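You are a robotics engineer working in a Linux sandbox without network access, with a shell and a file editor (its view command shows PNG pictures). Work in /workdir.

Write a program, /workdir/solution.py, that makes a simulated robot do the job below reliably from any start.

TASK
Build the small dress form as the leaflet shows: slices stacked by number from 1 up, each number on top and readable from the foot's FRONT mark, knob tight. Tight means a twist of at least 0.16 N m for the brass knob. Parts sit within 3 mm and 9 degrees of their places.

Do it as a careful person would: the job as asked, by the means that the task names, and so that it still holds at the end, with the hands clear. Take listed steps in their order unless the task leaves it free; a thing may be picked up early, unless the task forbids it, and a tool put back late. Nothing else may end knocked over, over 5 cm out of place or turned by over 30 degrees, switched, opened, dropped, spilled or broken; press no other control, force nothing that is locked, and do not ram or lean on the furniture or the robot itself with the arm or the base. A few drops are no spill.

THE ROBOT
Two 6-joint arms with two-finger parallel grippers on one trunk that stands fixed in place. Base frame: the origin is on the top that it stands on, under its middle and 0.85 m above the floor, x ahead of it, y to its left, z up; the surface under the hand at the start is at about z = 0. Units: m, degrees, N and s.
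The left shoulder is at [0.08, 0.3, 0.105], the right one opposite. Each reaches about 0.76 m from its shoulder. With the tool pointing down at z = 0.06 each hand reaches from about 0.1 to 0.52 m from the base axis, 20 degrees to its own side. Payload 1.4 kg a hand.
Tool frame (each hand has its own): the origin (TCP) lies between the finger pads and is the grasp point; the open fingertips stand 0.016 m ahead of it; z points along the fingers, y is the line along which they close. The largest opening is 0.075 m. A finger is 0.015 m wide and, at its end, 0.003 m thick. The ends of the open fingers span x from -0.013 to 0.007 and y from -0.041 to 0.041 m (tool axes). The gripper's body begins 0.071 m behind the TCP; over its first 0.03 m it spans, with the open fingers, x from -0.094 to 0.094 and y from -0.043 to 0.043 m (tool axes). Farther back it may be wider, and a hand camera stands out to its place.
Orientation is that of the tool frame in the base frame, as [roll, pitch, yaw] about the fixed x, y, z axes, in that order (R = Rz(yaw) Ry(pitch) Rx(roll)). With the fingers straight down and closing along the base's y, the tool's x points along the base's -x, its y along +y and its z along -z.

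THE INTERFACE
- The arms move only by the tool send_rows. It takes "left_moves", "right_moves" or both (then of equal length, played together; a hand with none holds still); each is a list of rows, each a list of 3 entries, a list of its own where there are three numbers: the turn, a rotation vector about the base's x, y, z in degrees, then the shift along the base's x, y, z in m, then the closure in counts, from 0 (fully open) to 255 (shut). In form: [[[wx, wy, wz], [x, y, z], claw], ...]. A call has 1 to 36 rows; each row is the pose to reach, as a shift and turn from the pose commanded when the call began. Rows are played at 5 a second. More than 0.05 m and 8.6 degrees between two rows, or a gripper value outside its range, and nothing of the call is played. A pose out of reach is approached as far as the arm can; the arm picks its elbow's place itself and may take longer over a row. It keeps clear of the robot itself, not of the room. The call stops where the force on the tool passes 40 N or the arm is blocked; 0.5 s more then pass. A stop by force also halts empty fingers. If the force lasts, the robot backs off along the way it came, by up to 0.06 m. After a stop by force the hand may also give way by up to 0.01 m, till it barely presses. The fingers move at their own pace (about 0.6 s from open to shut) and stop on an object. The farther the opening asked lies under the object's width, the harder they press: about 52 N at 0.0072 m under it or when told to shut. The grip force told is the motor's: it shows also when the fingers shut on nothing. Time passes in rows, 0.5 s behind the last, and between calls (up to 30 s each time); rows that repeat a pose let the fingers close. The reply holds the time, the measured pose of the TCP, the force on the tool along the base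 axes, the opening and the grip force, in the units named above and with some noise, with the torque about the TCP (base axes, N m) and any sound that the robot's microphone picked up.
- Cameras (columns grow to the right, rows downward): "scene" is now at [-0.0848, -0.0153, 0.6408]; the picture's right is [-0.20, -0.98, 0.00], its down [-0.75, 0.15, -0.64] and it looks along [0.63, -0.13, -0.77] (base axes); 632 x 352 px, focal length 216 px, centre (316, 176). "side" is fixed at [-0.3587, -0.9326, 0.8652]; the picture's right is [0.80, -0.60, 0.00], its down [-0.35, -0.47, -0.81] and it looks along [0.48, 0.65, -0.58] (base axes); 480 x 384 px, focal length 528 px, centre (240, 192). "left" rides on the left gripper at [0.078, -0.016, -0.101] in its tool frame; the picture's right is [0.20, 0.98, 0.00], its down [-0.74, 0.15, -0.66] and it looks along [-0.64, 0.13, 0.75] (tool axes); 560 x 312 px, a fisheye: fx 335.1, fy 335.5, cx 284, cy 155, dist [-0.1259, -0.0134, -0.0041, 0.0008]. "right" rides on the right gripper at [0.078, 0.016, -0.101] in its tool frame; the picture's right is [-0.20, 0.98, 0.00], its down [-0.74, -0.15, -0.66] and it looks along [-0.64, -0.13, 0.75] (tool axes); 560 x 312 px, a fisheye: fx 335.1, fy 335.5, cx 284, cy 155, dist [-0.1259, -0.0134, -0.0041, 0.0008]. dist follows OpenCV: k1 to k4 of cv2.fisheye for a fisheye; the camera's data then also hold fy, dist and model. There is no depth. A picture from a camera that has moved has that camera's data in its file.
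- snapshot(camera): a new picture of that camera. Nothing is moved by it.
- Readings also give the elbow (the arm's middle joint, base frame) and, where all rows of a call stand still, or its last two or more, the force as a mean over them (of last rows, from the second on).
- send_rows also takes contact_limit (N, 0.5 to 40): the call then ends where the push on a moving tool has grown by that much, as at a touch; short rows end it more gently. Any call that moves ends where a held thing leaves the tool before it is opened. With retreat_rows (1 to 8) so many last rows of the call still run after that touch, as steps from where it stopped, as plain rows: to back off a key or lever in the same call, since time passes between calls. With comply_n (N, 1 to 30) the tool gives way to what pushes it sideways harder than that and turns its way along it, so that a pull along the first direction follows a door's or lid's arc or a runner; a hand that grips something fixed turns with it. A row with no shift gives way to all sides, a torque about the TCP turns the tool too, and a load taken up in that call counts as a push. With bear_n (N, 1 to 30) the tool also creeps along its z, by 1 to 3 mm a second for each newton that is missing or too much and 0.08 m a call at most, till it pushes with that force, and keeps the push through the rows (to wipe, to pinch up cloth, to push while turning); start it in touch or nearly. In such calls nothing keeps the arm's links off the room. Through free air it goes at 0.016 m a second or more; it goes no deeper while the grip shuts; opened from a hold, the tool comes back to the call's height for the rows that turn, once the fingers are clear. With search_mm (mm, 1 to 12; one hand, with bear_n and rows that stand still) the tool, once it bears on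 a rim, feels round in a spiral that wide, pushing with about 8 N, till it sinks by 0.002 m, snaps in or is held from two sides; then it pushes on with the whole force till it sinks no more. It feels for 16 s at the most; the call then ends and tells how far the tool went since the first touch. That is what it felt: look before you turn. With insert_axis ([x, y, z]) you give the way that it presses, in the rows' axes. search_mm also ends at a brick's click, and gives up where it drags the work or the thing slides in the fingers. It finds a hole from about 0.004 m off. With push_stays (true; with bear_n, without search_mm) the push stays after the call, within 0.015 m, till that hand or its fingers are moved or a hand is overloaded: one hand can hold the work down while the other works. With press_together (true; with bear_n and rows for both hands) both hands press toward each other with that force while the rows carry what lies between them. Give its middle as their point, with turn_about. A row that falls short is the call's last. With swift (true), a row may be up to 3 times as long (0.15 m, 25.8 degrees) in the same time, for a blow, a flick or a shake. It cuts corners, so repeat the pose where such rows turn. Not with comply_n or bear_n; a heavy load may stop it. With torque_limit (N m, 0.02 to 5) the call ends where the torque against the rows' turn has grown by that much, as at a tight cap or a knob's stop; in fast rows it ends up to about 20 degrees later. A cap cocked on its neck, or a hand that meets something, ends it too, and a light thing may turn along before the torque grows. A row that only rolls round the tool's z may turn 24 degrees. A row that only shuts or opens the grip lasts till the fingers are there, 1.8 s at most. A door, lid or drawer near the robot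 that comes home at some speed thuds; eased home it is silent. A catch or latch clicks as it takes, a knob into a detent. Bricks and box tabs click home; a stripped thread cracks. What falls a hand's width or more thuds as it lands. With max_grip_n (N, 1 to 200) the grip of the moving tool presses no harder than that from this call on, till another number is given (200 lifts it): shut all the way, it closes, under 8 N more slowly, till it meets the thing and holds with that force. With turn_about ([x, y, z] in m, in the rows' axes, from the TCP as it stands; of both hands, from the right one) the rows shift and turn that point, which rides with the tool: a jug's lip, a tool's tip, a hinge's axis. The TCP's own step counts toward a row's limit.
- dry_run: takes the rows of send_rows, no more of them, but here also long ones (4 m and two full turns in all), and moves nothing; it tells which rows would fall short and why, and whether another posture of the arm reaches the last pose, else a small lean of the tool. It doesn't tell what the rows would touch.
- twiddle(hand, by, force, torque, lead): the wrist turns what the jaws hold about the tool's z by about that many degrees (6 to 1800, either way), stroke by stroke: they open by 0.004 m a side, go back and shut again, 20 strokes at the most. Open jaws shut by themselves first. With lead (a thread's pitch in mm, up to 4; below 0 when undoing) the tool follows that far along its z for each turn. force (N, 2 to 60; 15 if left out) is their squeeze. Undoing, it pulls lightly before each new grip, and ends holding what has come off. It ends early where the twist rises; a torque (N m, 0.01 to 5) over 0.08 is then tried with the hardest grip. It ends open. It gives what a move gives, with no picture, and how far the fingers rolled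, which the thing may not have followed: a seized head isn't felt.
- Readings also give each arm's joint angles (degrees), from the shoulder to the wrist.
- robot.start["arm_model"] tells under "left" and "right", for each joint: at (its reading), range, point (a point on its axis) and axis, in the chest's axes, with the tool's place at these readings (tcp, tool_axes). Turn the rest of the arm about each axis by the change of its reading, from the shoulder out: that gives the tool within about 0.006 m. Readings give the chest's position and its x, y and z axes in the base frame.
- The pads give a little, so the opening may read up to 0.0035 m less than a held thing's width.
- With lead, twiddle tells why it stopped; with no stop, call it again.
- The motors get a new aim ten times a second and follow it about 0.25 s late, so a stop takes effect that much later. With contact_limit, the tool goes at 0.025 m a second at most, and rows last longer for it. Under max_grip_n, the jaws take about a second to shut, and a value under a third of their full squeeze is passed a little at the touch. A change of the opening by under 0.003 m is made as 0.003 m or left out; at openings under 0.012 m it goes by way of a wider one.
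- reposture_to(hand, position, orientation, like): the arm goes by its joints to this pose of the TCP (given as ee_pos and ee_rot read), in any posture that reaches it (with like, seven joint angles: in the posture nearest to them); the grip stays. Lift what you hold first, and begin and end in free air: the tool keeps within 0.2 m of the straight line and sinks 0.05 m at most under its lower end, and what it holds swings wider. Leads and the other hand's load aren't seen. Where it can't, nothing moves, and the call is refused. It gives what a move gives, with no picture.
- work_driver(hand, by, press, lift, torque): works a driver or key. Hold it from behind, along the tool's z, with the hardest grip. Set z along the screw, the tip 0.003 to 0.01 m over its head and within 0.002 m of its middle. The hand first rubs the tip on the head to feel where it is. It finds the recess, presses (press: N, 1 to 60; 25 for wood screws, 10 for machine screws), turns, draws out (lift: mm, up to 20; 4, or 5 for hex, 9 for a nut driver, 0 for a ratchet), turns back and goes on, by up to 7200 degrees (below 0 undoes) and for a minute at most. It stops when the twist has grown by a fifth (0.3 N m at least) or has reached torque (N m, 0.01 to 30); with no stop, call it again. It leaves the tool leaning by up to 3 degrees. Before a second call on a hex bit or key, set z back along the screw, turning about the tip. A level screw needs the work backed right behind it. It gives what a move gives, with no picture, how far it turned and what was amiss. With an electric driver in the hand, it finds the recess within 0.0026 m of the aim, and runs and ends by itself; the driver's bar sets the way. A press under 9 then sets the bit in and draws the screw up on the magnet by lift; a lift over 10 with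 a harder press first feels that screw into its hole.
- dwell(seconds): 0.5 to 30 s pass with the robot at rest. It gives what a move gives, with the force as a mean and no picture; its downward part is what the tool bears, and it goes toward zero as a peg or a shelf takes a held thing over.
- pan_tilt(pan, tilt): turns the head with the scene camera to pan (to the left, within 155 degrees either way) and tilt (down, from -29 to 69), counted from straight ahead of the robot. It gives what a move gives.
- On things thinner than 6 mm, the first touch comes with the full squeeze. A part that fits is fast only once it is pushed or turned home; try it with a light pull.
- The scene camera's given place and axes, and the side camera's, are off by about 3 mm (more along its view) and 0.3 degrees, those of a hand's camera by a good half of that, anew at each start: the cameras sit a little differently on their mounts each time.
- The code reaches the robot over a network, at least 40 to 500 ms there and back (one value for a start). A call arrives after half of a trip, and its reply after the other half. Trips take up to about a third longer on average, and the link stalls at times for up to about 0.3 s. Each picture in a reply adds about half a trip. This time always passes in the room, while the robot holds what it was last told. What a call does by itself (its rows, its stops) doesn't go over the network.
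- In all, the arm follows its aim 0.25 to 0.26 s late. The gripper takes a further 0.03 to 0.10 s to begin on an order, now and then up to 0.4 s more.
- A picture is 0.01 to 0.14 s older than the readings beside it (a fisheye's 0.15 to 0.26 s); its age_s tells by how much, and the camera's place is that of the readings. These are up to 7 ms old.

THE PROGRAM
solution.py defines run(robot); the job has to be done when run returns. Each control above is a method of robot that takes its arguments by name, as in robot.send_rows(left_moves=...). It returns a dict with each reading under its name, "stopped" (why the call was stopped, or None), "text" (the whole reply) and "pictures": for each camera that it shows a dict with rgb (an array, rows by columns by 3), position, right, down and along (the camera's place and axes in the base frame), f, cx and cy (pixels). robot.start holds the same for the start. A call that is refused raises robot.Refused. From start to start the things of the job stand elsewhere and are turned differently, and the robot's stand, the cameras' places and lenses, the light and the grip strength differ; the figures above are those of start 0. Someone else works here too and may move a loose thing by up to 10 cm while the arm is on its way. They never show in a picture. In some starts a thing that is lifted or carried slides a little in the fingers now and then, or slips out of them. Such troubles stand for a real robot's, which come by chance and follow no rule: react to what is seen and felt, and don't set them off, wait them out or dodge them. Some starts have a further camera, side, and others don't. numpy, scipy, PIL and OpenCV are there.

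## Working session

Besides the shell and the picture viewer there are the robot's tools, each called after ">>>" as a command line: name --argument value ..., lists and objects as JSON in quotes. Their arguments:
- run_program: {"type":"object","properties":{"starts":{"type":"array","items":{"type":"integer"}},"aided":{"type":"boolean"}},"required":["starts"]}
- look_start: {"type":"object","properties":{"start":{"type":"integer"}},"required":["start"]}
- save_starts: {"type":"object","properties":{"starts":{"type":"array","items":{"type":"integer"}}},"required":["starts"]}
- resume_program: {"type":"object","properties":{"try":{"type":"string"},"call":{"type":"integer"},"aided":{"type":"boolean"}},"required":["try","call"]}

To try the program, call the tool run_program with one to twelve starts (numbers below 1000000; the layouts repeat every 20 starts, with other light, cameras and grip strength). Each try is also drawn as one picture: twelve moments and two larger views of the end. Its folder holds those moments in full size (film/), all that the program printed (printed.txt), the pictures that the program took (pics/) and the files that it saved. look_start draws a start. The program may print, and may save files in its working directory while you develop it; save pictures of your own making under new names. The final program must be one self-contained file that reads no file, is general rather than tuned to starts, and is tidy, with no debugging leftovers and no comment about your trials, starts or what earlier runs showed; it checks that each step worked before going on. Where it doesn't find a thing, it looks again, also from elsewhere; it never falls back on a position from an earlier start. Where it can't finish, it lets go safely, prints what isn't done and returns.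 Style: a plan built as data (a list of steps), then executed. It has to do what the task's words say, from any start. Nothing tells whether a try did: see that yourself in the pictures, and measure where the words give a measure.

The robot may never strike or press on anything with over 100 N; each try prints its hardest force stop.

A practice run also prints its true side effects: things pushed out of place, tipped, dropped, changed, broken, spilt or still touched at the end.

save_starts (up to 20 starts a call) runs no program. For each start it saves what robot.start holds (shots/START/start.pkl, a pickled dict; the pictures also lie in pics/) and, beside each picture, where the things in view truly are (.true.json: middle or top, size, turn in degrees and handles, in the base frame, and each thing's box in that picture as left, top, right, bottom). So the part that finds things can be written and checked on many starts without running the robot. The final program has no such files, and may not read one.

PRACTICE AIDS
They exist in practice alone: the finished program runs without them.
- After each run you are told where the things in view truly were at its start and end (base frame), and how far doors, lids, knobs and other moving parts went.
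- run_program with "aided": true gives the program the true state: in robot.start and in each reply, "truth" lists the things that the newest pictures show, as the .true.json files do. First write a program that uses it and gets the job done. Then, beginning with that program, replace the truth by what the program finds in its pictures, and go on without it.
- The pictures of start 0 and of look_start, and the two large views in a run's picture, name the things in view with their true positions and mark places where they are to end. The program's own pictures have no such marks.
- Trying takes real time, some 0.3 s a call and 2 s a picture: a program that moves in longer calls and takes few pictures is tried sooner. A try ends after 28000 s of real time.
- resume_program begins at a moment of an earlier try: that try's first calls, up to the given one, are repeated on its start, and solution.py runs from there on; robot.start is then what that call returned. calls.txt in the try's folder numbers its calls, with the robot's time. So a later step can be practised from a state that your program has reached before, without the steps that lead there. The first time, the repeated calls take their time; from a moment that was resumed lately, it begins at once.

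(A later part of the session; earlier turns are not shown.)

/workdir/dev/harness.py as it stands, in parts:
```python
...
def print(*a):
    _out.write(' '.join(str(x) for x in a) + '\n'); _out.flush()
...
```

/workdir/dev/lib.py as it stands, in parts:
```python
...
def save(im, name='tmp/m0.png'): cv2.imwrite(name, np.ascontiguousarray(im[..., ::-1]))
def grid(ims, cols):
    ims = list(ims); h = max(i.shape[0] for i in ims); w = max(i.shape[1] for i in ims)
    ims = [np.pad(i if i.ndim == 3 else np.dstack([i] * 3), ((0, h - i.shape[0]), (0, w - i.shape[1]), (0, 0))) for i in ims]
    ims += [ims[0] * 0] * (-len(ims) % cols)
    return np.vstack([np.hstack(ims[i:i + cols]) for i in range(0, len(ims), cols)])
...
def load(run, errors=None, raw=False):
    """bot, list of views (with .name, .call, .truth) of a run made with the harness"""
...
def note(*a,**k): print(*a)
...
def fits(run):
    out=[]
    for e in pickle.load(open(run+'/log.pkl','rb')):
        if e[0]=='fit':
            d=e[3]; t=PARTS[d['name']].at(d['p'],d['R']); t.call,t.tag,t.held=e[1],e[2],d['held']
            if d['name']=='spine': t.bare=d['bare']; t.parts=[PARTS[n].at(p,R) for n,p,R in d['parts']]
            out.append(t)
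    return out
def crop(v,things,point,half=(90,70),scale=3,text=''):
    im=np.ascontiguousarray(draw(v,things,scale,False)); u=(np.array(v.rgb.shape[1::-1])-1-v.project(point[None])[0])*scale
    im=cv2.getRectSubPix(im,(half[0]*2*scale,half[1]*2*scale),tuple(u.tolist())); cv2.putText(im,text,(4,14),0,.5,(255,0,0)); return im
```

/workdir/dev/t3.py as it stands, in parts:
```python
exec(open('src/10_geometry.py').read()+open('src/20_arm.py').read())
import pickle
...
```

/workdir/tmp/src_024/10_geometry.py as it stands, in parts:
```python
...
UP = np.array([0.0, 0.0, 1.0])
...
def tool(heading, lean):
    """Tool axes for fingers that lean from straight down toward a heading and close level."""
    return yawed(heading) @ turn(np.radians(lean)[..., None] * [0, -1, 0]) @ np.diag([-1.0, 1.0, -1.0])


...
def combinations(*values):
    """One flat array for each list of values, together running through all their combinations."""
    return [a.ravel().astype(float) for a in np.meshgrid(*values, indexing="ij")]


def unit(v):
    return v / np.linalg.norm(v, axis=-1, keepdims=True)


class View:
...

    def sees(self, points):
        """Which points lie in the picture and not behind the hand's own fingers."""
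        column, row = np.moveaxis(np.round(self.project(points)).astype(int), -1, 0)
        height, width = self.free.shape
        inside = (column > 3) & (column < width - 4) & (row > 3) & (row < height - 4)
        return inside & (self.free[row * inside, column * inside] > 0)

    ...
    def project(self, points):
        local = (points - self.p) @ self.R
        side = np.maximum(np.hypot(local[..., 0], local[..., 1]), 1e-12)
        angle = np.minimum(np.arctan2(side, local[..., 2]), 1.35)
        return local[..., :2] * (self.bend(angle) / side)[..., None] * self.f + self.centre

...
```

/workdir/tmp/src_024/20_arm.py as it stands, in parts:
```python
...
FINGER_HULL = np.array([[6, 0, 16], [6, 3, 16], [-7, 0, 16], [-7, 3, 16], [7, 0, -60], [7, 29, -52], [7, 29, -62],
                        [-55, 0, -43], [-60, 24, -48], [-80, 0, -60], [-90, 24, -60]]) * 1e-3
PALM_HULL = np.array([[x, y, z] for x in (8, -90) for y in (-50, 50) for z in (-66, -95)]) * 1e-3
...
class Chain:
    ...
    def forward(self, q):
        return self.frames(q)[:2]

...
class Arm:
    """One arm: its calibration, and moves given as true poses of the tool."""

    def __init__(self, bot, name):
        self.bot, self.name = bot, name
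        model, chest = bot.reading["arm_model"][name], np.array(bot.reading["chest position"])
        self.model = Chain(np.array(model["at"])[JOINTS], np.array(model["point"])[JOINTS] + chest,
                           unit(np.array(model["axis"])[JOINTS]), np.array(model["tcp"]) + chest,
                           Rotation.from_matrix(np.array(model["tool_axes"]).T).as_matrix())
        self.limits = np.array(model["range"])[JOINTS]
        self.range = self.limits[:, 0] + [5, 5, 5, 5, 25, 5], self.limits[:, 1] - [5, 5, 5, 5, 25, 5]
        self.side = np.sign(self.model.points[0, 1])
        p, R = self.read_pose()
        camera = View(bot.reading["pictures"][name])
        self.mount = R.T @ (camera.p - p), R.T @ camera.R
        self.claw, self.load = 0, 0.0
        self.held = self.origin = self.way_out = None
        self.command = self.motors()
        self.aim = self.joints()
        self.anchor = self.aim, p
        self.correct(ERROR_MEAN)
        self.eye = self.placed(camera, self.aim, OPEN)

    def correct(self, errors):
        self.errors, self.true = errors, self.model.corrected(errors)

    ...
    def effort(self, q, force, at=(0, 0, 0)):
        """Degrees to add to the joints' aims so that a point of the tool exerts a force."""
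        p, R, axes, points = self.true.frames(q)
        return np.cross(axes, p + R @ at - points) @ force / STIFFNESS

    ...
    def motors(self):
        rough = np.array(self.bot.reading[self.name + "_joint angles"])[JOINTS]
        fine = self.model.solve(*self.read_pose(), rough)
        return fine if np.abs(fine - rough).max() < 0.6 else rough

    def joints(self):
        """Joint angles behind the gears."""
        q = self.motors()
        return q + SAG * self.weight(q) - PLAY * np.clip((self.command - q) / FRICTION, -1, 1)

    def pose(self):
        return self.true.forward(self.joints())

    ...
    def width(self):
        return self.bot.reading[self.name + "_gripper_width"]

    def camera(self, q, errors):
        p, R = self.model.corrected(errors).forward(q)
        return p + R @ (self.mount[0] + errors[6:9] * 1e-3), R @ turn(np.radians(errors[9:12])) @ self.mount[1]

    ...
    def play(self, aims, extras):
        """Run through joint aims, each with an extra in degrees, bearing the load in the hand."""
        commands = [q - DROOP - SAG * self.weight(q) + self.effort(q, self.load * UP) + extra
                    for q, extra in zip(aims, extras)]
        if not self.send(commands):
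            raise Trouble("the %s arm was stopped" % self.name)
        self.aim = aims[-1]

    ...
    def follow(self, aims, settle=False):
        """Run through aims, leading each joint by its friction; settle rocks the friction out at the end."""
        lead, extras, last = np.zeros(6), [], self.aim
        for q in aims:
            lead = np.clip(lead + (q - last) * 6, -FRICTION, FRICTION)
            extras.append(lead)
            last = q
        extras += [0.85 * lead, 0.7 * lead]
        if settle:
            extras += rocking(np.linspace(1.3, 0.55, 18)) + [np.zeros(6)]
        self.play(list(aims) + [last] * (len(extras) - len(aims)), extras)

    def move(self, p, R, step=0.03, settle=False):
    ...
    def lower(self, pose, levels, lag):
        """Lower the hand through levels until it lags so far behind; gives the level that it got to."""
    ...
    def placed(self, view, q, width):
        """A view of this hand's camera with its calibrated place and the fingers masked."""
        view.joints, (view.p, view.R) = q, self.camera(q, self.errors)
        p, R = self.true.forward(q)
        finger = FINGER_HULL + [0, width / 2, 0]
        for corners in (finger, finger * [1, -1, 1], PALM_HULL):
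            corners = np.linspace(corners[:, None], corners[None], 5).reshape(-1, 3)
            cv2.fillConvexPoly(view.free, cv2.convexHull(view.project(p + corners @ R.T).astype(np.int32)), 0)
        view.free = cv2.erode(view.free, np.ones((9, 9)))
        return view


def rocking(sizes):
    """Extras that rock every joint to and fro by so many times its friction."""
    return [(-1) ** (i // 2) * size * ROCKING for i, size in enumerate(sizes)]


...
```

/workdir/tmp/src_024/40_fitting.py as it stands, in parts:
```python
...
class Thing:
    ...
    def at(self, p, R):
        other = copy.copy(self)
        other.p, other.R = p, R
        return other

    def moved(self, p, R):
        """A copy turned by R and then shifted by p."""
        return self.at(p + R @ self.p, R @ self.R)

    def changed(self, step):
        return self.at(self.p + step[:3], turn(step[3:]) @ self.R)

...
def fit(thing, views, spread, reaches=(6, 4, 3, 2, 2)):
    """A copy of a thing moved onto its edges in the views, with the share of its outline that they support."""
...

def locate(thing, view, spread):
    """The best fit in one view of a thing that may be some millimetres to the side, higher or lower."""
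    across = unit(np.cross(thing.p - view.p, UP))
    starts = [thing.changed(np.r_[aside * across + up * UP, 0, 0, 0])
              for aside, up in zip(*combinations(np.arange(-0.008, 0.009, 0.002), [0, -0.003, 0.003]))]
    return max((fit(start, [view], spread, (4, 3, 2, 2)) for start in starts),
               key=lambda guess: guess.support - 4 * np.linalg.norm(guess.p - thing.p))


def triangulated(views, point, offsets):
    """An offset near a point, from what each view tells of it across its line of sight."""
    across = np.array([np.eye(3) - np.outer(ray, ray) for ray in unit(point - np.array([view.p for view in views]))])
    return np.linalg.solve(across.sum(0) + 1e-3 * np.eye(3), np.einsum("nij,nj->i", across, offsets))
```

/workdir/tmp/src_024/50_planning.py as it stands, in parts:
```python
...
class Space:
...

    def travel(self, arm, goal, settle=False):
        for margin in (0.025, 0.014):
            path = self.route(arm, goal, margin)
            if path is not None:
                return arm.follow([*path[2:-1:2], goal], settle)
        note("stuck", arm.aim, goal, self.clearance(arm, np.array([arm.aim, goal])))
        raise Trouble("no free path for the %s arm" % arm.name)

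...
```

```bash
cd /workdir; python - <<'E'
import re
def sub(f,a,b,n=1):
    s=open(f).read(); assert s.count(a)>=1,(f,a); assert n!=1 or s.count(a)==1,(f,a,s.count(a)); open(f,'w').write(s.replace(a,b))
f='src/20_arm.py'
sub(f,'''    """One arm: its calibration, and moves given as true poses of the tool."""

''','''    """One arm: its calibration, and moves given as true poses of the tool."""

    trim = np.zeros(6)      # degrees added to the joints' aims, by which they fell short nearby

''')
sub(f,'''        self.command = self.motors()
        self.aim = self.joints()
        self.anchor''','''        self.rest()
        self.anchor''')
sub(f,'''    def correct(self, errors):''','''    def rest(self):
        """Take the place where the arm stands as the one commanded."""
        self.command = self.motors()
        self.aim = self.joints()

    def correct(self, errors):''')
sub(f,'''                self.command = self.motors()
                self.aim = self.joints()
                return False''','''                self.bot.left.rest()
                self.bot.right.rest()
                return False''')
sub(f,'''self.effort(q, self.load * UP) + extra
''','''self.effort(q, self.load * UP) + self.trim + extra
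''')
sub(f,'''        extras += [0.85 * lead, 0.7 * lead]
        if settle:
            extras += rocking(np.linspace(1.3, 0.55, 18)) + [np.zeros(6)]
        self.play(list(aims) + [last] * (len(extras) - len(aims)), extras)
''','''        settling = rocking([*np.linspace(1.3, 0.55, 18), 0]) if settle else []
        extras += [0.85 * lead, 0.7 * lead] + settling
        self.play(list(aims) + [last] * (len(extras) - len(aims)), extras)
        for _ in range(2):
            if settle and 0.0014 < self.gap() < 0.008:
                note("   trim", (self.pose()[0] - self.true.forward(last)[0]) * 1e3)
                self.trim = self.trim + 0.8 * (last - self.joints())
                self.play([last] * len(settling), settling)

    def gap(self):
        """How far the tool is from where it should be."""
        return np.linalg.norm(self.pose()[0] - self.true.forward(self.aim)[0])
''')
sub(f,'''        p, R = self.true.forward(q)
        finger = FINGER_HULL + [0, width / 2, 0]
        for corners in (finger, finger * [1, -1, 1], PALM_HULL):
            corners = np.linspace(corners[:, None], corners[None], 5).reshape(-1, 3)
            cv2.fillConvexPoly(view.free, cv2.convexHull(view.project(p + corners @ R.T).astype(np.int32)), 0)
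        view.free = cv2.erode(view.free, np.ones((9, 9)))
        return view
''','''        p, R = self.true.forward(q)
        finger = FINGER_HULL + [0, width / 2, 0]
        for corners in (finger, finger * [1, -1, 1], PALM_HULL):
            view.hide(p + corners @ R.T)
        return view

    def mask(self, view):
        """Mask the nearer finger in a view of another camera."""
        p, R = self.pose()
        view.hide(p + (FINGER_HULL + [0, self.width() / 2, 0]) * [1, np.sign((view.p - p) @ R[:, 1]), 1] @ R.T)
''')
f='src/10_geometry.py'
sub(f,'''    def sees(self, points):
        """Which points lie in the picture and not behind the hand's own fingers."""''','''    def hide(self, corners):
        """Mask what lies behind a convex body."""
        outline = cv2.convexHull(self.project(np.linspace(corners[:, None], corners[None], 5).reshape(-1, 3)).astype(np.int32))
        cv2.fillConvexPoly(self.free, outline, 0)
        cv2.polylines(self.free, [outline], True, 0, 9)

    def sees(self, points):
        """Which points lie in the picture and are not masked."""''')
f='src/40_fitting.py'
sub(f,'''def locate(thing, view, spread):
    """The best fit in one view of a thing that may be some millimetres to the side, higher or lower."""
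    across = unit(np.cross(thing.p - view.p, UP))
    starts = [thing.changed(np.r_[aside * across + up * UP, 0, 0, 0])
              for aside, up in zip(*combinations(np.arange(-0.008, 0.009, 0.002), [0, -0.003, 0.003]))]
    return max((fit(start, [view], spread, (4, 3, 2, 2)) for start in starts),
               key=lambda guess: guess.support - 4 * np.linalg.norm(guess.p - thing.p))
''','''def locate(thing, view, spread, aside=0.008, down=0.003):
    """The best fit in one view of a thing that may be some millimetres to the side or lower, or a little higher."""
    across = unit(np.cross(thing.p - view.p, UP))
    starts = [thing.changed(np.r_[a * across + b * UP, 0, 0, 0])
              for a, b in zip(*combinations(np.arange(-aside, aside + 0.001, 0.002), np.arange(-down, 0.004, 0.003)))]
    scale = np.array([aside, aside, down]) + 0.002
    return max((fit(start, [view], spread, (4, 3, 2, 2)) for start in starts),
               key=lambda guess: guess.support - 0.1 * np.sum(((guess.p - thing.p) / scale) ** 2))
''')
f='src/50_planning.py'
sub(f,'''    def travel(self, arm, goal, settle=False):
''','''    def travel(self, arm, goal, settle=False):
        arm.trim = np.zeros(6)
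''')
E
cat > dev/w2.py <<'E'
from lib import *
# offline check of watch_top on logged views
import time
for run in sys.argv[1:]:
    run='runs/024_start'+run; b,V=load(run); F=fits(run); L=pickle.load(open(run+'/log.pkl','rb'))
    print(run); last=None
    for t in F:
        if t.tag=='miss':
            sp=[s for s in F if s.call==t.call and s.tag=='spine'][0]
            vr,vl=[v for v in V if v.call<=t.call][-2:]
            a=b.right; a.correct([e for e in L if e[0]=='view' and e[1]==vr.call][0][3]['errors']); a.pose=lambda:a.true.forward(vr.joints); a.width=lambda:vr.width
            r=locate(t,vr,[.0003,.0003,.002,.003,.003,.003],0,.009)
            t2=t.at(t.p+(r.p-t.p)*UP,t.R)
            old=locate(t2,vl,[0.001,0.001,0.002,0.01,0.01,0.01],.004)
            a.mask(vl)
            l=locate(t2,vl,[0.001,0.001,0.002,0.01,0.01,0.01],.004)
            ac=unit(np.cross(t.p-vl.p,UP))
            if t.name!=last: print('\n%-9s'%t.name,end=''); last=t.name
            print(' | z%4.1f s%.2f L%4.1f(%4.1f) z%4.1f s%.2f'%((r.p-t.p)[2]*1e3,r.support,(l.p-t.p)@ac*1e3,(old.p-t.p)@ac*1e3,(l.p-t2.p)[2]*1e3,l.support),end='')
    print()
E
python dev/w2.py 102 118 | cut -c1-250
```

```text
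runs/024_start102

column    | z 1.3 s0.73 L-2.1(-2.2) z 0.1 s0.95 | z 1.3 s0.73 L-1.4(-1.5) z 0.1 s1.00 | z 1.3 s0.77 L-1.4(-1.4) z-0.2 s0.98 | z 1.3 s0.73 L-2.1(-2.1) z 0.3 s0.97 | z 1.3 s0.77 L-1.7(-1.7) z 0.1 s1.00 | z 1.3 s0.77 L-0.5(-0.5) z-0.1 s1.00
hem       | z-6.2 s0.42 L 0.1( 0.3) z-0.8 s0.48 | z-5.2 s0.37 L 0.0( 0.1) z 1.6 s0.55 | z-5.7 s0.43 L 4.0( 4.3) z-1.3 s0.56 | z-9.6 s0.49 L 3.5( 0.4) z 2.5 s0.47 | z-6.3 s0.48 L-1.3(-1.3) z 3.7 s0.51 | z-9.2 s0.44 L-0.5(-0.5) z 1.8 s0.44 | z-4.0 s0.3
slice 1   | z 1.5 s0.94 L-1.0(-0.9) z 0.3 s0.91
slice 2   | z 0.5 s0.89 L 0.3( 0.4) z 0.1 s0.93 | z 0.4 s0.94 L-1.1(-1.2) z-0.0 s0.98
slice 3   | z 2.1 s0.94 L-0.6(-0.8) z 0.6 s0.90
slice 4   | z 0.9 s0.83 L-1.5(-1.6) z 0.1 s0.86 | z 0.9 s1.00 L-2.2(-2.2) z 0.1 s0.97
slice 5   | z 1.9 s0.95 L-1.9(-2.0) z 0.2 s1.00 | z 2.0 s0.90 L-3.1(-3.1) z-0.4 s0.97 | z 2.0 s0.84 L-1.8(-1.9) z-0.4 s0.93 | z 2.0 s0.89 L-2.7(-2.7) z 0.3 s1.00
slice 6   | z 0.4 s0.78 L-2.3(-2.3) z-0.1 s0.92 | z 0.4 s1.00 L-2.0(-2.0) z-0.4 s1.00
slice 7   | z 0.8 s0.84 L-0.5(-0.4) z-0.4 s0.97 | z 0.9 s1.00 L-1.9(-2.2) z-0.0 s0.90 | z 0.8 s1.00 L-0.9(-0.9) z-0.1 s0.85
slice 8   | z 1.0 s0.85 L-2.1(-2.1) z 0.3 s0.88
slice 9   | z 1.7 s0.95 L-1.9(-1.9) z 0.6 s0.80
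slice 10  | z 0.7 s0.83 L-2.3(-2.2) z 0.1 s0.89 | z 0.7 s0.78 L-3.0(-3.0) z 0.4 s0.91
slice 11  | z 1.5 s0.94 L-0.8(-0.9) z 0.2 s0.93 | z-3.9 s0.46 L-2.0(-2.5) z 3.1 s0.74
slice 12  | z 0.9 s0.82 L-1.7(-1.8) z 0.2 s0.91 | z 0.9 s0.88 L-2.9(-2.9) z 0.3 s0.89
slice 13  | z 1.3 s0.94 L 0.1( 0.1) z 0.3 s0.97 | z 1.3 s1.00 L-0.9(-0.8) z 0.2 s0.95
neck      | z 0.5 s0.88 L-1.5(-1.4) z 0.3 s0.97 | z 0.8 s0.85 L-2.9(-2.8) z 0.1 s1.00 | z 0.7 s0.88 L-2.0(-1.9) z-0.1 s0.97
cap       | z 1.6 s0.78 L 4.2( 4.2) z-0.6 s0.83 | z 1.6 s1.00 L 3.3(-2.1) z-0.7 s0.85 | z 1.6 s1.00 L 3.2( 3.2) z-0.4 s0.94 | z 1.6 s1.00 L-2.4(-2.5) z 0.1 s0.81 | z 1.9 s1.00 L-2.1(-2.3) z-0.1 s0.84 | z 2.2 s0.94 L-2.6(-2.6) z-0.7 s0.81 | z 2.2 s1.0
knob      | z 0.1 s0.65 L-2.1(-1.9) z 0.3 s0.83 | z 0.0 s0.73 L-2.5(-2.4) z 0.0 s0.90
runs/024_start118

column    | z 0.5 s0.86 L-0.8(-0.9) z 0.4 s0.98 | z 0.5 s0.92 L-1.7(-1.8) z 0.0 s0.97
hem       | z 0.2 s0.94 L-3.2(-3.2) z 1.2 s0.93 | z 0.2 s1.00 L-3.4(-3.4) z 0.7 s0.91 | z 0.3 s0.94 L-2.4(-2.4) z 1.2 s0.86 | z 0.3 s1.00 L-2.3(-2.4) z 1.4 s0.85 | z 0.3 s1.00 L-1.6(-1.6) z 1.0 s0.93
slice 1   | z 0.0 s0.92 L-1.3(-1.3) z-0.1 s0.94
slice 2   | z 0.0 s0.94 L-1.5(-1.4) z 0.1 s0.89 | z 0.1 s0.61 L-1.7(-1.6) z 0.8 s0.89
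slice 3   | z 0.3 s0.84 L-3.4(-3.3) z 0.4 s0.87 | z 0.4 s0.95 L-3.4(-3.2) z 0.8 s0.94
slice 4   | z 0.4 s0.96 L-2.3(-2.2) z 1.1 s0.84 | z 0.4 s0.91 L-2.3(-2.3) z 0.8 s0.86 | z 0.4 s0.91 L-2.1(-2.1) z 0.9 s0.90
slice 5   | z 0.4 s0.89 L-2.7(-2.4) z 0.6 s1.00 | z 0.5 s1.00 L-2.7(-2.4) z 0.4 s0.98
slice 6   | z-0.1 s0.96 L-2.7(-2.6) z 0.9 s0.80
slice 7   | z-0.6 s0.95 L-4.2(-4.2) z 1.2 s0.93
slice 8   | z 0.2 s0.88 L-3.4(-3.3) z 0.3 s0.82
slice 9   | z 1.2 s0.90 L-2.5(-2.5) z 1.2 s0.97
slice 10  | z 0.1 s0.83 L-2.7(-2.7) z 1.2 s0.95 | z 0.0 s0.70 L-4.0(-4.0) z 0.2 s0.97
slice 11  | z 1.2 s0.95 L-2.7(-2.8) z 0.7 s0.95
slice 12  | z 0.1 s0.90 L-2.1(-2.1) z 0.6 s0.94 | z 0.1 s0.81 L-2.0(-2.0) z 0.8 s0.86 | z 0.2 s0.81 L-2.5(-2.6) z 0.7 s0.90 | z 0.1 s0.86 L-1.7(-1.7) z 0.8 s0.83 | z 0.2 s0.90 L-2.1(-2.2) z 0.5 s0.92 | z 0.3 s0.86 L-2.2(-2.2) z 0.9 s0.90 | z 0.2 s0.7
slice 13  | z 0.8 s0.88 L-1.9(-1.9) z 0.9 s1.00
neck      | z 0.6 s0.82 L-1.3(-1.3) z 1.0 s0.98
```

```bash
cd /workdir; cat > dev/w3.py <<'E'
from lib import *
run='runs/024_start'+sys.argv[1]; b,V=load(run); F=fits(run); ims=[]
for c in map(int,sys.argv[2:]):
    t=[t for t in F if t.tag=='miss' and t.call>=c][0]
    vr,vl=[v for v in V if v.call<=t.call][-2:]
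    ims+= [crop(vr,[t],t.p-.008*UP,(130,70),3,'%d %s'%(t.call,t.name)),crop(vl,[t],t.p-.008*UP,(130,70),3)]
save(grid(ims,2))
E
python dev/w3.py 102 260 341 $(grep -n "slice 11" -A14 runs/024_start102/out.txt | grep miss | tail -1 | sed 's/.*#\([0-9]*\) .*/\1/')
```

```text
(no output)
```

View /workdir/tmp/m0.png

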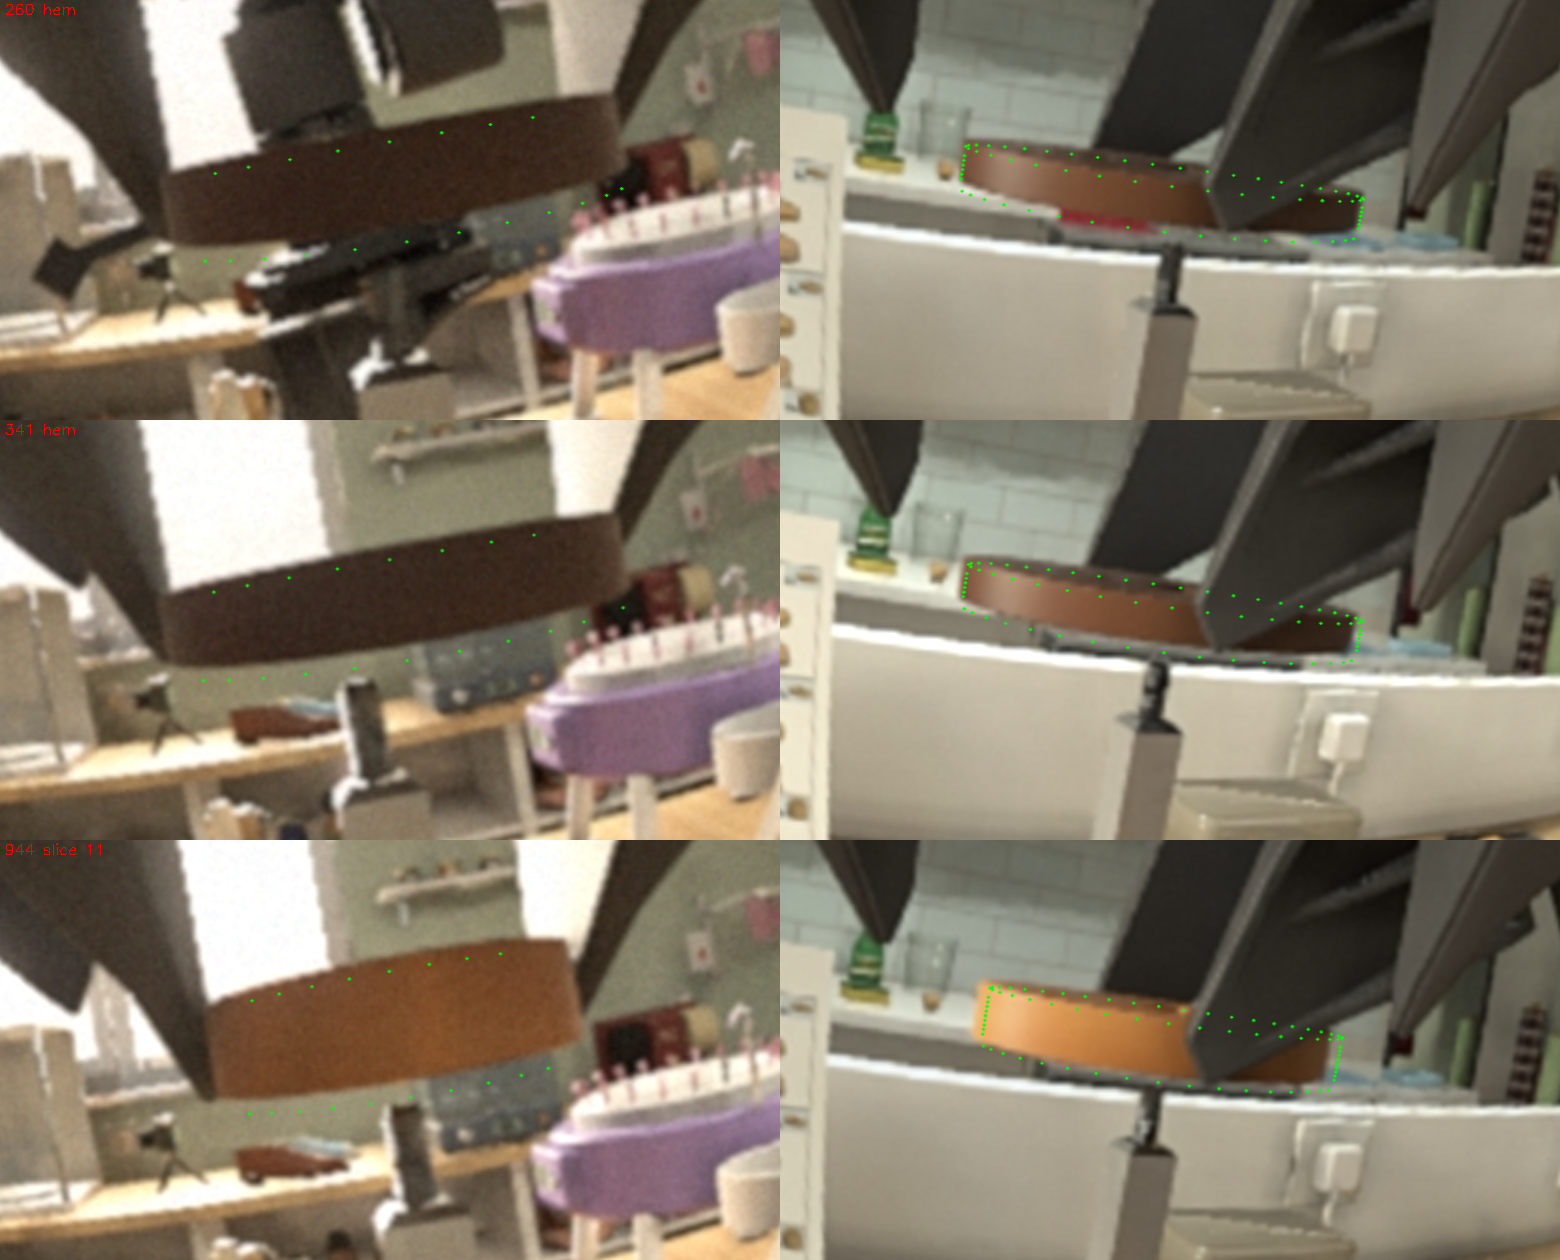

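```bash
cd /workdir; python - <<'E'
def sub(f,a,b,n=1):
    s=open(f).read(); assert s.count(a)>=1,(f,a); assert n!=1 or s.count(a)==1,(f,a,s.count(a)); open(f,'w').write(s.replace(a,b))
f='src/40_fitting.py'
s=open(f).read(); i=s.index('def locate'); j=s.index('def triangulated')
s=s[:i]+'''def locate(thing, view, spread, asides=range(-8, 9, 2), ups=(-3, 0, 3)):
    """The best fit in one view of a thing that may be so many millimetres to the side or higher."""
    across = unit(np.cross(thing.p - view.p, UP))
    starts = [thing.changed(np.r_[aside * across + up * UP, 0, 0, 0] / 1e3) for aside, up in zip(*combinations(asides, ups))]
    scale = (np.abs(asides).max() * np.array([1, 1, 0]) + np.abs(ups).max() * UP + 2) / 1e3
    return max((fit(start, [view], spread, (4, 3, 2, 2)) for start in starts),
               key=lambda guess: guess.support - 0.1 * np.sum(((guess.p - thing.p) / scale) ** 2))


'''+s[j:]
open(f,'w').write(s)
E
cat > dev/w2.py <<'E'
from lib import *
# offline check of watch_top on logged views
import time
for run in sys.argv[1:]:
    run='runs/024_start'+run; b,V=load(run); F=fits(run); L=pickle.load(open(run+'/log.pkl','rb'))
    print(run); last=None; offs=[np.zeros(3)]
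    for t in F:
        if t.tag=='miss':
            sp=[s for s in F if s.call==t.call and s.tag=='spine'][0]
            vr,vl=[v for v in V if v.call<=t.call][-2:]
            a=b.right; a.correct([e for e in L if e[0]=='view' and e[1]==vr.call][0][3]['errors']); a.pose=lambda:a.true.forward(vr.joints); a.width=lambda:vr.width
            r=locate(t,vr,[.0003,.0003,.002,.003,.003,.003],[0],range(-9,5))
            t2=t.at(t.p+(r.p-t.p)*UP,t.R)
            a.mask(vl)
            l=locate(t2.moved(np.median(offs,0),np.eye(3)),vl,[0.001,0.001,0.002,0.01,0.01,0.01],(-2,0,2),(-2,0,2)); offs.append(l.p-t2.p)
            ac=unit(np.cross(t.p-vl.p,UP))
            if t.name!=last: print('\n%-8s'%t.name,end=''); last=t.name
            print('|%4.1f %.1f L%4.1f %.1f'%((r.p-t.p)[2]*1e3,r.support,(l.p-t.p)@ac*1e3,l.support),end='')
    print()
E
python dev/w2.py 102 103 109| cut -c1-250
```

```text
runs/024_start102

column  | 1.3 0.8 L-2.1 1.0| 1.3 0.8 L-1.4 1.0| 1.3 0.8 L-1.5 1.0| 1.3 0.7 L-2.1 1.0| 1.3 0.8 L-1.7 1.0| 1.3 0.8 L-0.6 1.0
hem     | 1.4 0.8 L-0.5 0.9| 1.5 1.0 L-0.1 0.9| 1.5 1.0 L-0.8 1.0| 1.5 1.0 L-0.7 0.9| 1.5 1.0 L-1.4 0.9| 1.5 1.0 L-0.9 0.9| 1.5 1.0 L-2.1 0.9| 1.5 1.0 L-0.3 0.9| 1.5 1.0 L-1.2 0.9| 1.5 1.0 L-0.6 0.9| 1.3 0.8 L-0.3 0.9| 1.3 1.0 L-1.3 0.9| 1.3 1.0 L-0.
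slice 1 | 1.5 0.9 L-1.0 0.9
slice 2 | 0.5 0.9 L 0.3 0.9| 0.4 0.9 L-1.1 1.0
slice 3 | 2.1 0.9 L-0.7 0.9
slice 4 | 0.8 0.8 L-1.6 0.9| 0.9 1.0 L-2.4 1.0
slice 5 | 1.9 0.9 L-2.0 1.0| 2.0 0.9 L-3.1 1.0| 2.0 0.9 L-1.9 0.9| 2.0 0.9 L-2.8 1.0
slice 6 | 0.4 0.8 L-2.4 0.9| 0.4 1.0 L-2.2 1.0
slice 7 | 0.8 0.8 L-0.6 0.9| 0.9 1.0 L-2.1 0.9| 0.8 1.0 L-1.1 0.9
slice 8 | 1.0 0.9 L-2.3 0.9
slice 9 | 1.7 0.9 L-2.3 0.8
slice 10| 0.7 0.8 L-2.4 0.9| 0.7 0.8 L-3.1 0.9
slice 11| 1.5 0.9 L-0.9 0.9| 1.5 1.0 L-2.4 1.0
slice 12| 0.9 0.9 L-1.7 0.9| 0.9 0.9 L-3.0 0.9
slice 13| 1.3 0.9 L 0.1 0.9| 1.3 1.0 L-1.0 0.9
neck    | 0.5 0.9 L-1.6 1.0| 0.8 0.9 L-2.9 1.0| 0.7 0.9 L-2.0 1.0
cap     | 1.6 0.8 L-1.3 0.8| 1.6 1.0 L-2.2 0.7| 1.6 1.0 L-1.8 0.8| 1.6 1.0 L-2.5 0.8| 1.9 1.0 L-2.2 0.8| 2.2 0.9 L-2.6 0.8| 2.2 1.0 L-1.6 0.8| 2.2 1.0 L-2.7 0.7| 2.2 0.9 L-1.9 0.9| 2.3 0.9 L-2.0 0.8| 1.2 0.8 L-0.8 0.8| 1.2 1.0 L-2.1 0.8| 1.2 1.0 L-0.
knob    | 0.1 0.7 L-2.0 0.8| 0.0 0.7 L-2.4 0.9
runs/024_start103

column  | 0.4 0.9 L 0.6 1.0| 0.4 0.9 L 0.4 1.0
hem     | 1.4 0.8 L 1.2 0.9
slice 1 | 1.5 0.9 L 2.1 0.9| 1.5 1.0 L 0.9 0.9
slice 2 | 0.8 0.9 L 2.2 0.9| 0.8 1.0 L 1.2 0.9
slice 3 | 1.3 0.9 L 2.0 1.0| 1.3 1.0 L 1.4 1.0
slice 4 | 1.1 0.9 L 1.3 1.0| 1.1 1.0 L 0.8 1.0
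slice 5 | 1.1 0.9 L 1.6 0.9| 1.1 1.0 L 0.0 1.0| 1.1 1.0 L 1.0 0.9
slice 6 | 0.3 0.9 L 2.9 0.9| 0.4 1.0 L 2.6 0.9
slice 7 | 0.5 0.9 L 1.5 1.0| 0.5 1.0 L 1.3 0.9
slice 8 | 0.8 0.9 L 2.3 0.9| 0.8 1.0 L 1.2 0.9
slice 9 | 1.5 0.9 L 1.2 0.9
slice 10| 1.3 1.0 L 1.3 1.0
slice 11| 1.7 1.0 L 1.7 0.9
slice 12| 0.9 0.9 L 2.1 0.9
slice 13| 1.5 1.0 L 2.6 0.9
neck    | 0.9 1.0 L 2.0 0.9| 1.1 0.9 L 0.9 0.9| 0.9 0.8 L 1.3 0.9| 1.0 0.9 L 2.0 1.0
runs/024_start109

column  | 2.0 0.8 L-2.4 1.0| 2.0 0.9 L-2.7 1.0| 2.0 0.8 L-3.1 1.0| 2.0 0.8 L-2.8 1.0
hem     | 1.1 0.7 L-3.3 0.9| 1.1 0.8 L-2.8 0.9
slice 1 | 1.6 0.7 L-4.5 0.9| 1.8 0.7 L-3.0 1.0
slice 2 | 0.0 0.8 L-2.0 0.8| 0.0 0.7 L-3.9 0.9
slice 3 | 1.4 1.0 L-3.0 1.0| 1.4 1.0 L-2.7 1.0| 1.4 1.0 L-4.2 0.9
slice 4 | 0.2 0.8 L-3.4 0.8| 0.2 0.9 L-3.8 0.9| 0.4 1.0 L-4.3 0.9| 0.4 1.0 L-5.1 0.8
slice 5 | 1.1 0.9 L-3.6 1.0| 1.1 0.9 L-3.8 1.0
slice 6 |-0.2 1.0 L-2.5 0.8|-0.2 1.0 L-2.1 0.9
slice 7 |-0.3 0.9 L-2.1 0.9|-0.3 1.0 L-2.4 1.0
slice 8 | 0.6 0.8 L-3.1 1.0| 0.6 0.9 L-2.6 1.0| 0.6 0.8 L-3.4 0.9| 0.6 0.9 L-3.5 0.9
slice 9 | 1.1 0.8 L-3.8 0.9| 1.1 0.8 L-3.6 1.0| 1.1 0.8 L-4.8 1.0
```

```bash
cd /workdir; python - <<'E'
import glob,re,numpy as np
np.set_printoptions(precision=1,suppress=True)
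n=0
for f in sorted(glob.glob('runs/0[12][0-9]_*/out.txt')):
    for line in open(f):
        m=re.match(r'#(\d+) gauge (.*) (\d\.\d\d) \[(.*?)\] \[(.*?)\]',line)
        if m:
            d=np.array(m[4].split(),float); r=np.array(m[5].split(),float); n+=1
            perp=d@[.76,0,.65]
            if abs(perp)>2 or abs(r[1])>3.5 or float(m[3])<.6: print(f[5:-8],m[1],m[2],m[3],d,r,'perp %.1f'%perp)
print(n)
E
grep -h "relook" runs/024*/out.txt | awk '{print}' | python -c "
import sys,re,numpy as np
for l in sys.stdin:
    d=np.array(l.split('by [')[1].split(']')[0].split(),float)
    if np.linalg.norm(d[:2])>3.5: print(l.strip())
"
```

```text
018_start13 396 slice 3 0.89 [-2.3 -0.1 -0.7] [-0.5 -1.3  0.5] perp -2.2
024_start102 316 hem 0.70 [  6.4  -0.5 -14. ] [ 0.2 -1.7 -1.4] perp -4.2
024_start102 526 slice 3 0.94 [-2.4  0.  -1.6] [ 0.7 -1.2 -0.9] perp -2.9
024_start102 625 slice 5 0.95 [-2.1  0.2 -1.7] [ 0.6 -1.2 -0.5] perp -2.7
024_start102 1194 cap 0.83 [-1.5  0.1 -1.3] [ 0.2  2.1 -0.3] perp -2.0
024_start103 907 slice 11 0.95 [-1.1  0.3 -1.8] [ 0.6 -0.3  0.2] perp -2.0
024_start103 1001 slice 13 0.46 [ 3.   0.  -1.1] [ 0.7  6.5 -0.8] perp 1.6
024_start103 1043 neck 0.94 [-3.1 -0.   0.1] [ 0.1 -0.2 -0.2] perp -2.3
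024_start104 185 column 0.75 [-1.2  0.   1.4] [-0.5  3.9  1.2] perp 0.0
024_start109 316 slice 1 0.89 [-2.5  0.1 -0.5] [ 0.2 -0.9  0. ] perp -2.2
024_start118 170 column 0.24 [ 0.7  0.4 -0.7] [ 0.1 -5.  -0.2] perp 0.1
024_start118 1122 neck 0.82 [-0.9 -0.  -2.2] [-0.  7. -0.] perp -2.1
024_start13 234 column 0.72 [-1.   0.  -2.5] [ 0.1 -3.9  0.1] perp -2.3
024_start13 286 hem 0.56 [ 5.1 -0.1 -9.9] [-0.3  0.2  0.3] perp -2.6
024_start13 348 slice 1 0.42 [-3.5 -0.1  3.7] [-0.8  0.5  1. ] perp -0.3
181
#287 relook slice 1 0.97 [149.37  30.64  33.61] -90.2 by [ 1.41  4.53 -0.79]
#375 relook slice 2 0.97 [151.77  33.61  34.32] -89.7 by [ 2.25  3.91 -0.88]
#651 relook slice 7 0.05 [299.36 393.41  24.12] -94.5 by [0.39 4.79 1.62]
#947 relook slice 12 0.98 [149.07  29.75  33.79] -89.5 by [ 1.34  3.77 -0.73]
#347 relook knob 0.75 [148.84  30.07  24.28] 0.0 by [-0.52 -3.51  1.4 ]
#309 relook knob 0.75 [149.81  30.08  24.41] 0.0 by [ 0.75  3.49 -0.56]
#358 relook knob 0.80 [149.35  26.4   24.76] -0.0 by [-0.46 -3.67  0.35]
#362 relook slice 2 0.11 [ 223.23 -405.1    17.23] -101.0 by [ 2.93 10.48 -1.99]
#398 relook slice 2 0.95 [149.99  32.69  33.87] -27.4 by [ 1.    5.06 -3.59]
#560 relook knob 0.86 [149.12  26.65  24.34] -0.0 by [-1.03 -3.46  0.55]
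#578 relook slice 5 0.98 [152.11  29.5   34.69] -87.0 by [ 1.3   3.26 -1.65]
#612 relook knob 0.75 [150.16  30.11  23.33] -0.0 by [ 1.04  3.46 -1.02]
#869 relook knob 0.80 [148.56  26.71  24.63] -0.0 by [-1.8  -3.27  1.78]
#1098 relook knob 0.88 [148.55  26.65  24.24] -0.0 by [-1.2  -3.36  0.98]
#1101 relook neck 1.00 [ 335.26 -449.78   25.22] 153.2 by [ 1.82 -3.   -2.86]
#1130 relook neck 0.37 [144.34  28.96  40.62] -82.7 by [-4.34  0.43 -4.16]
```

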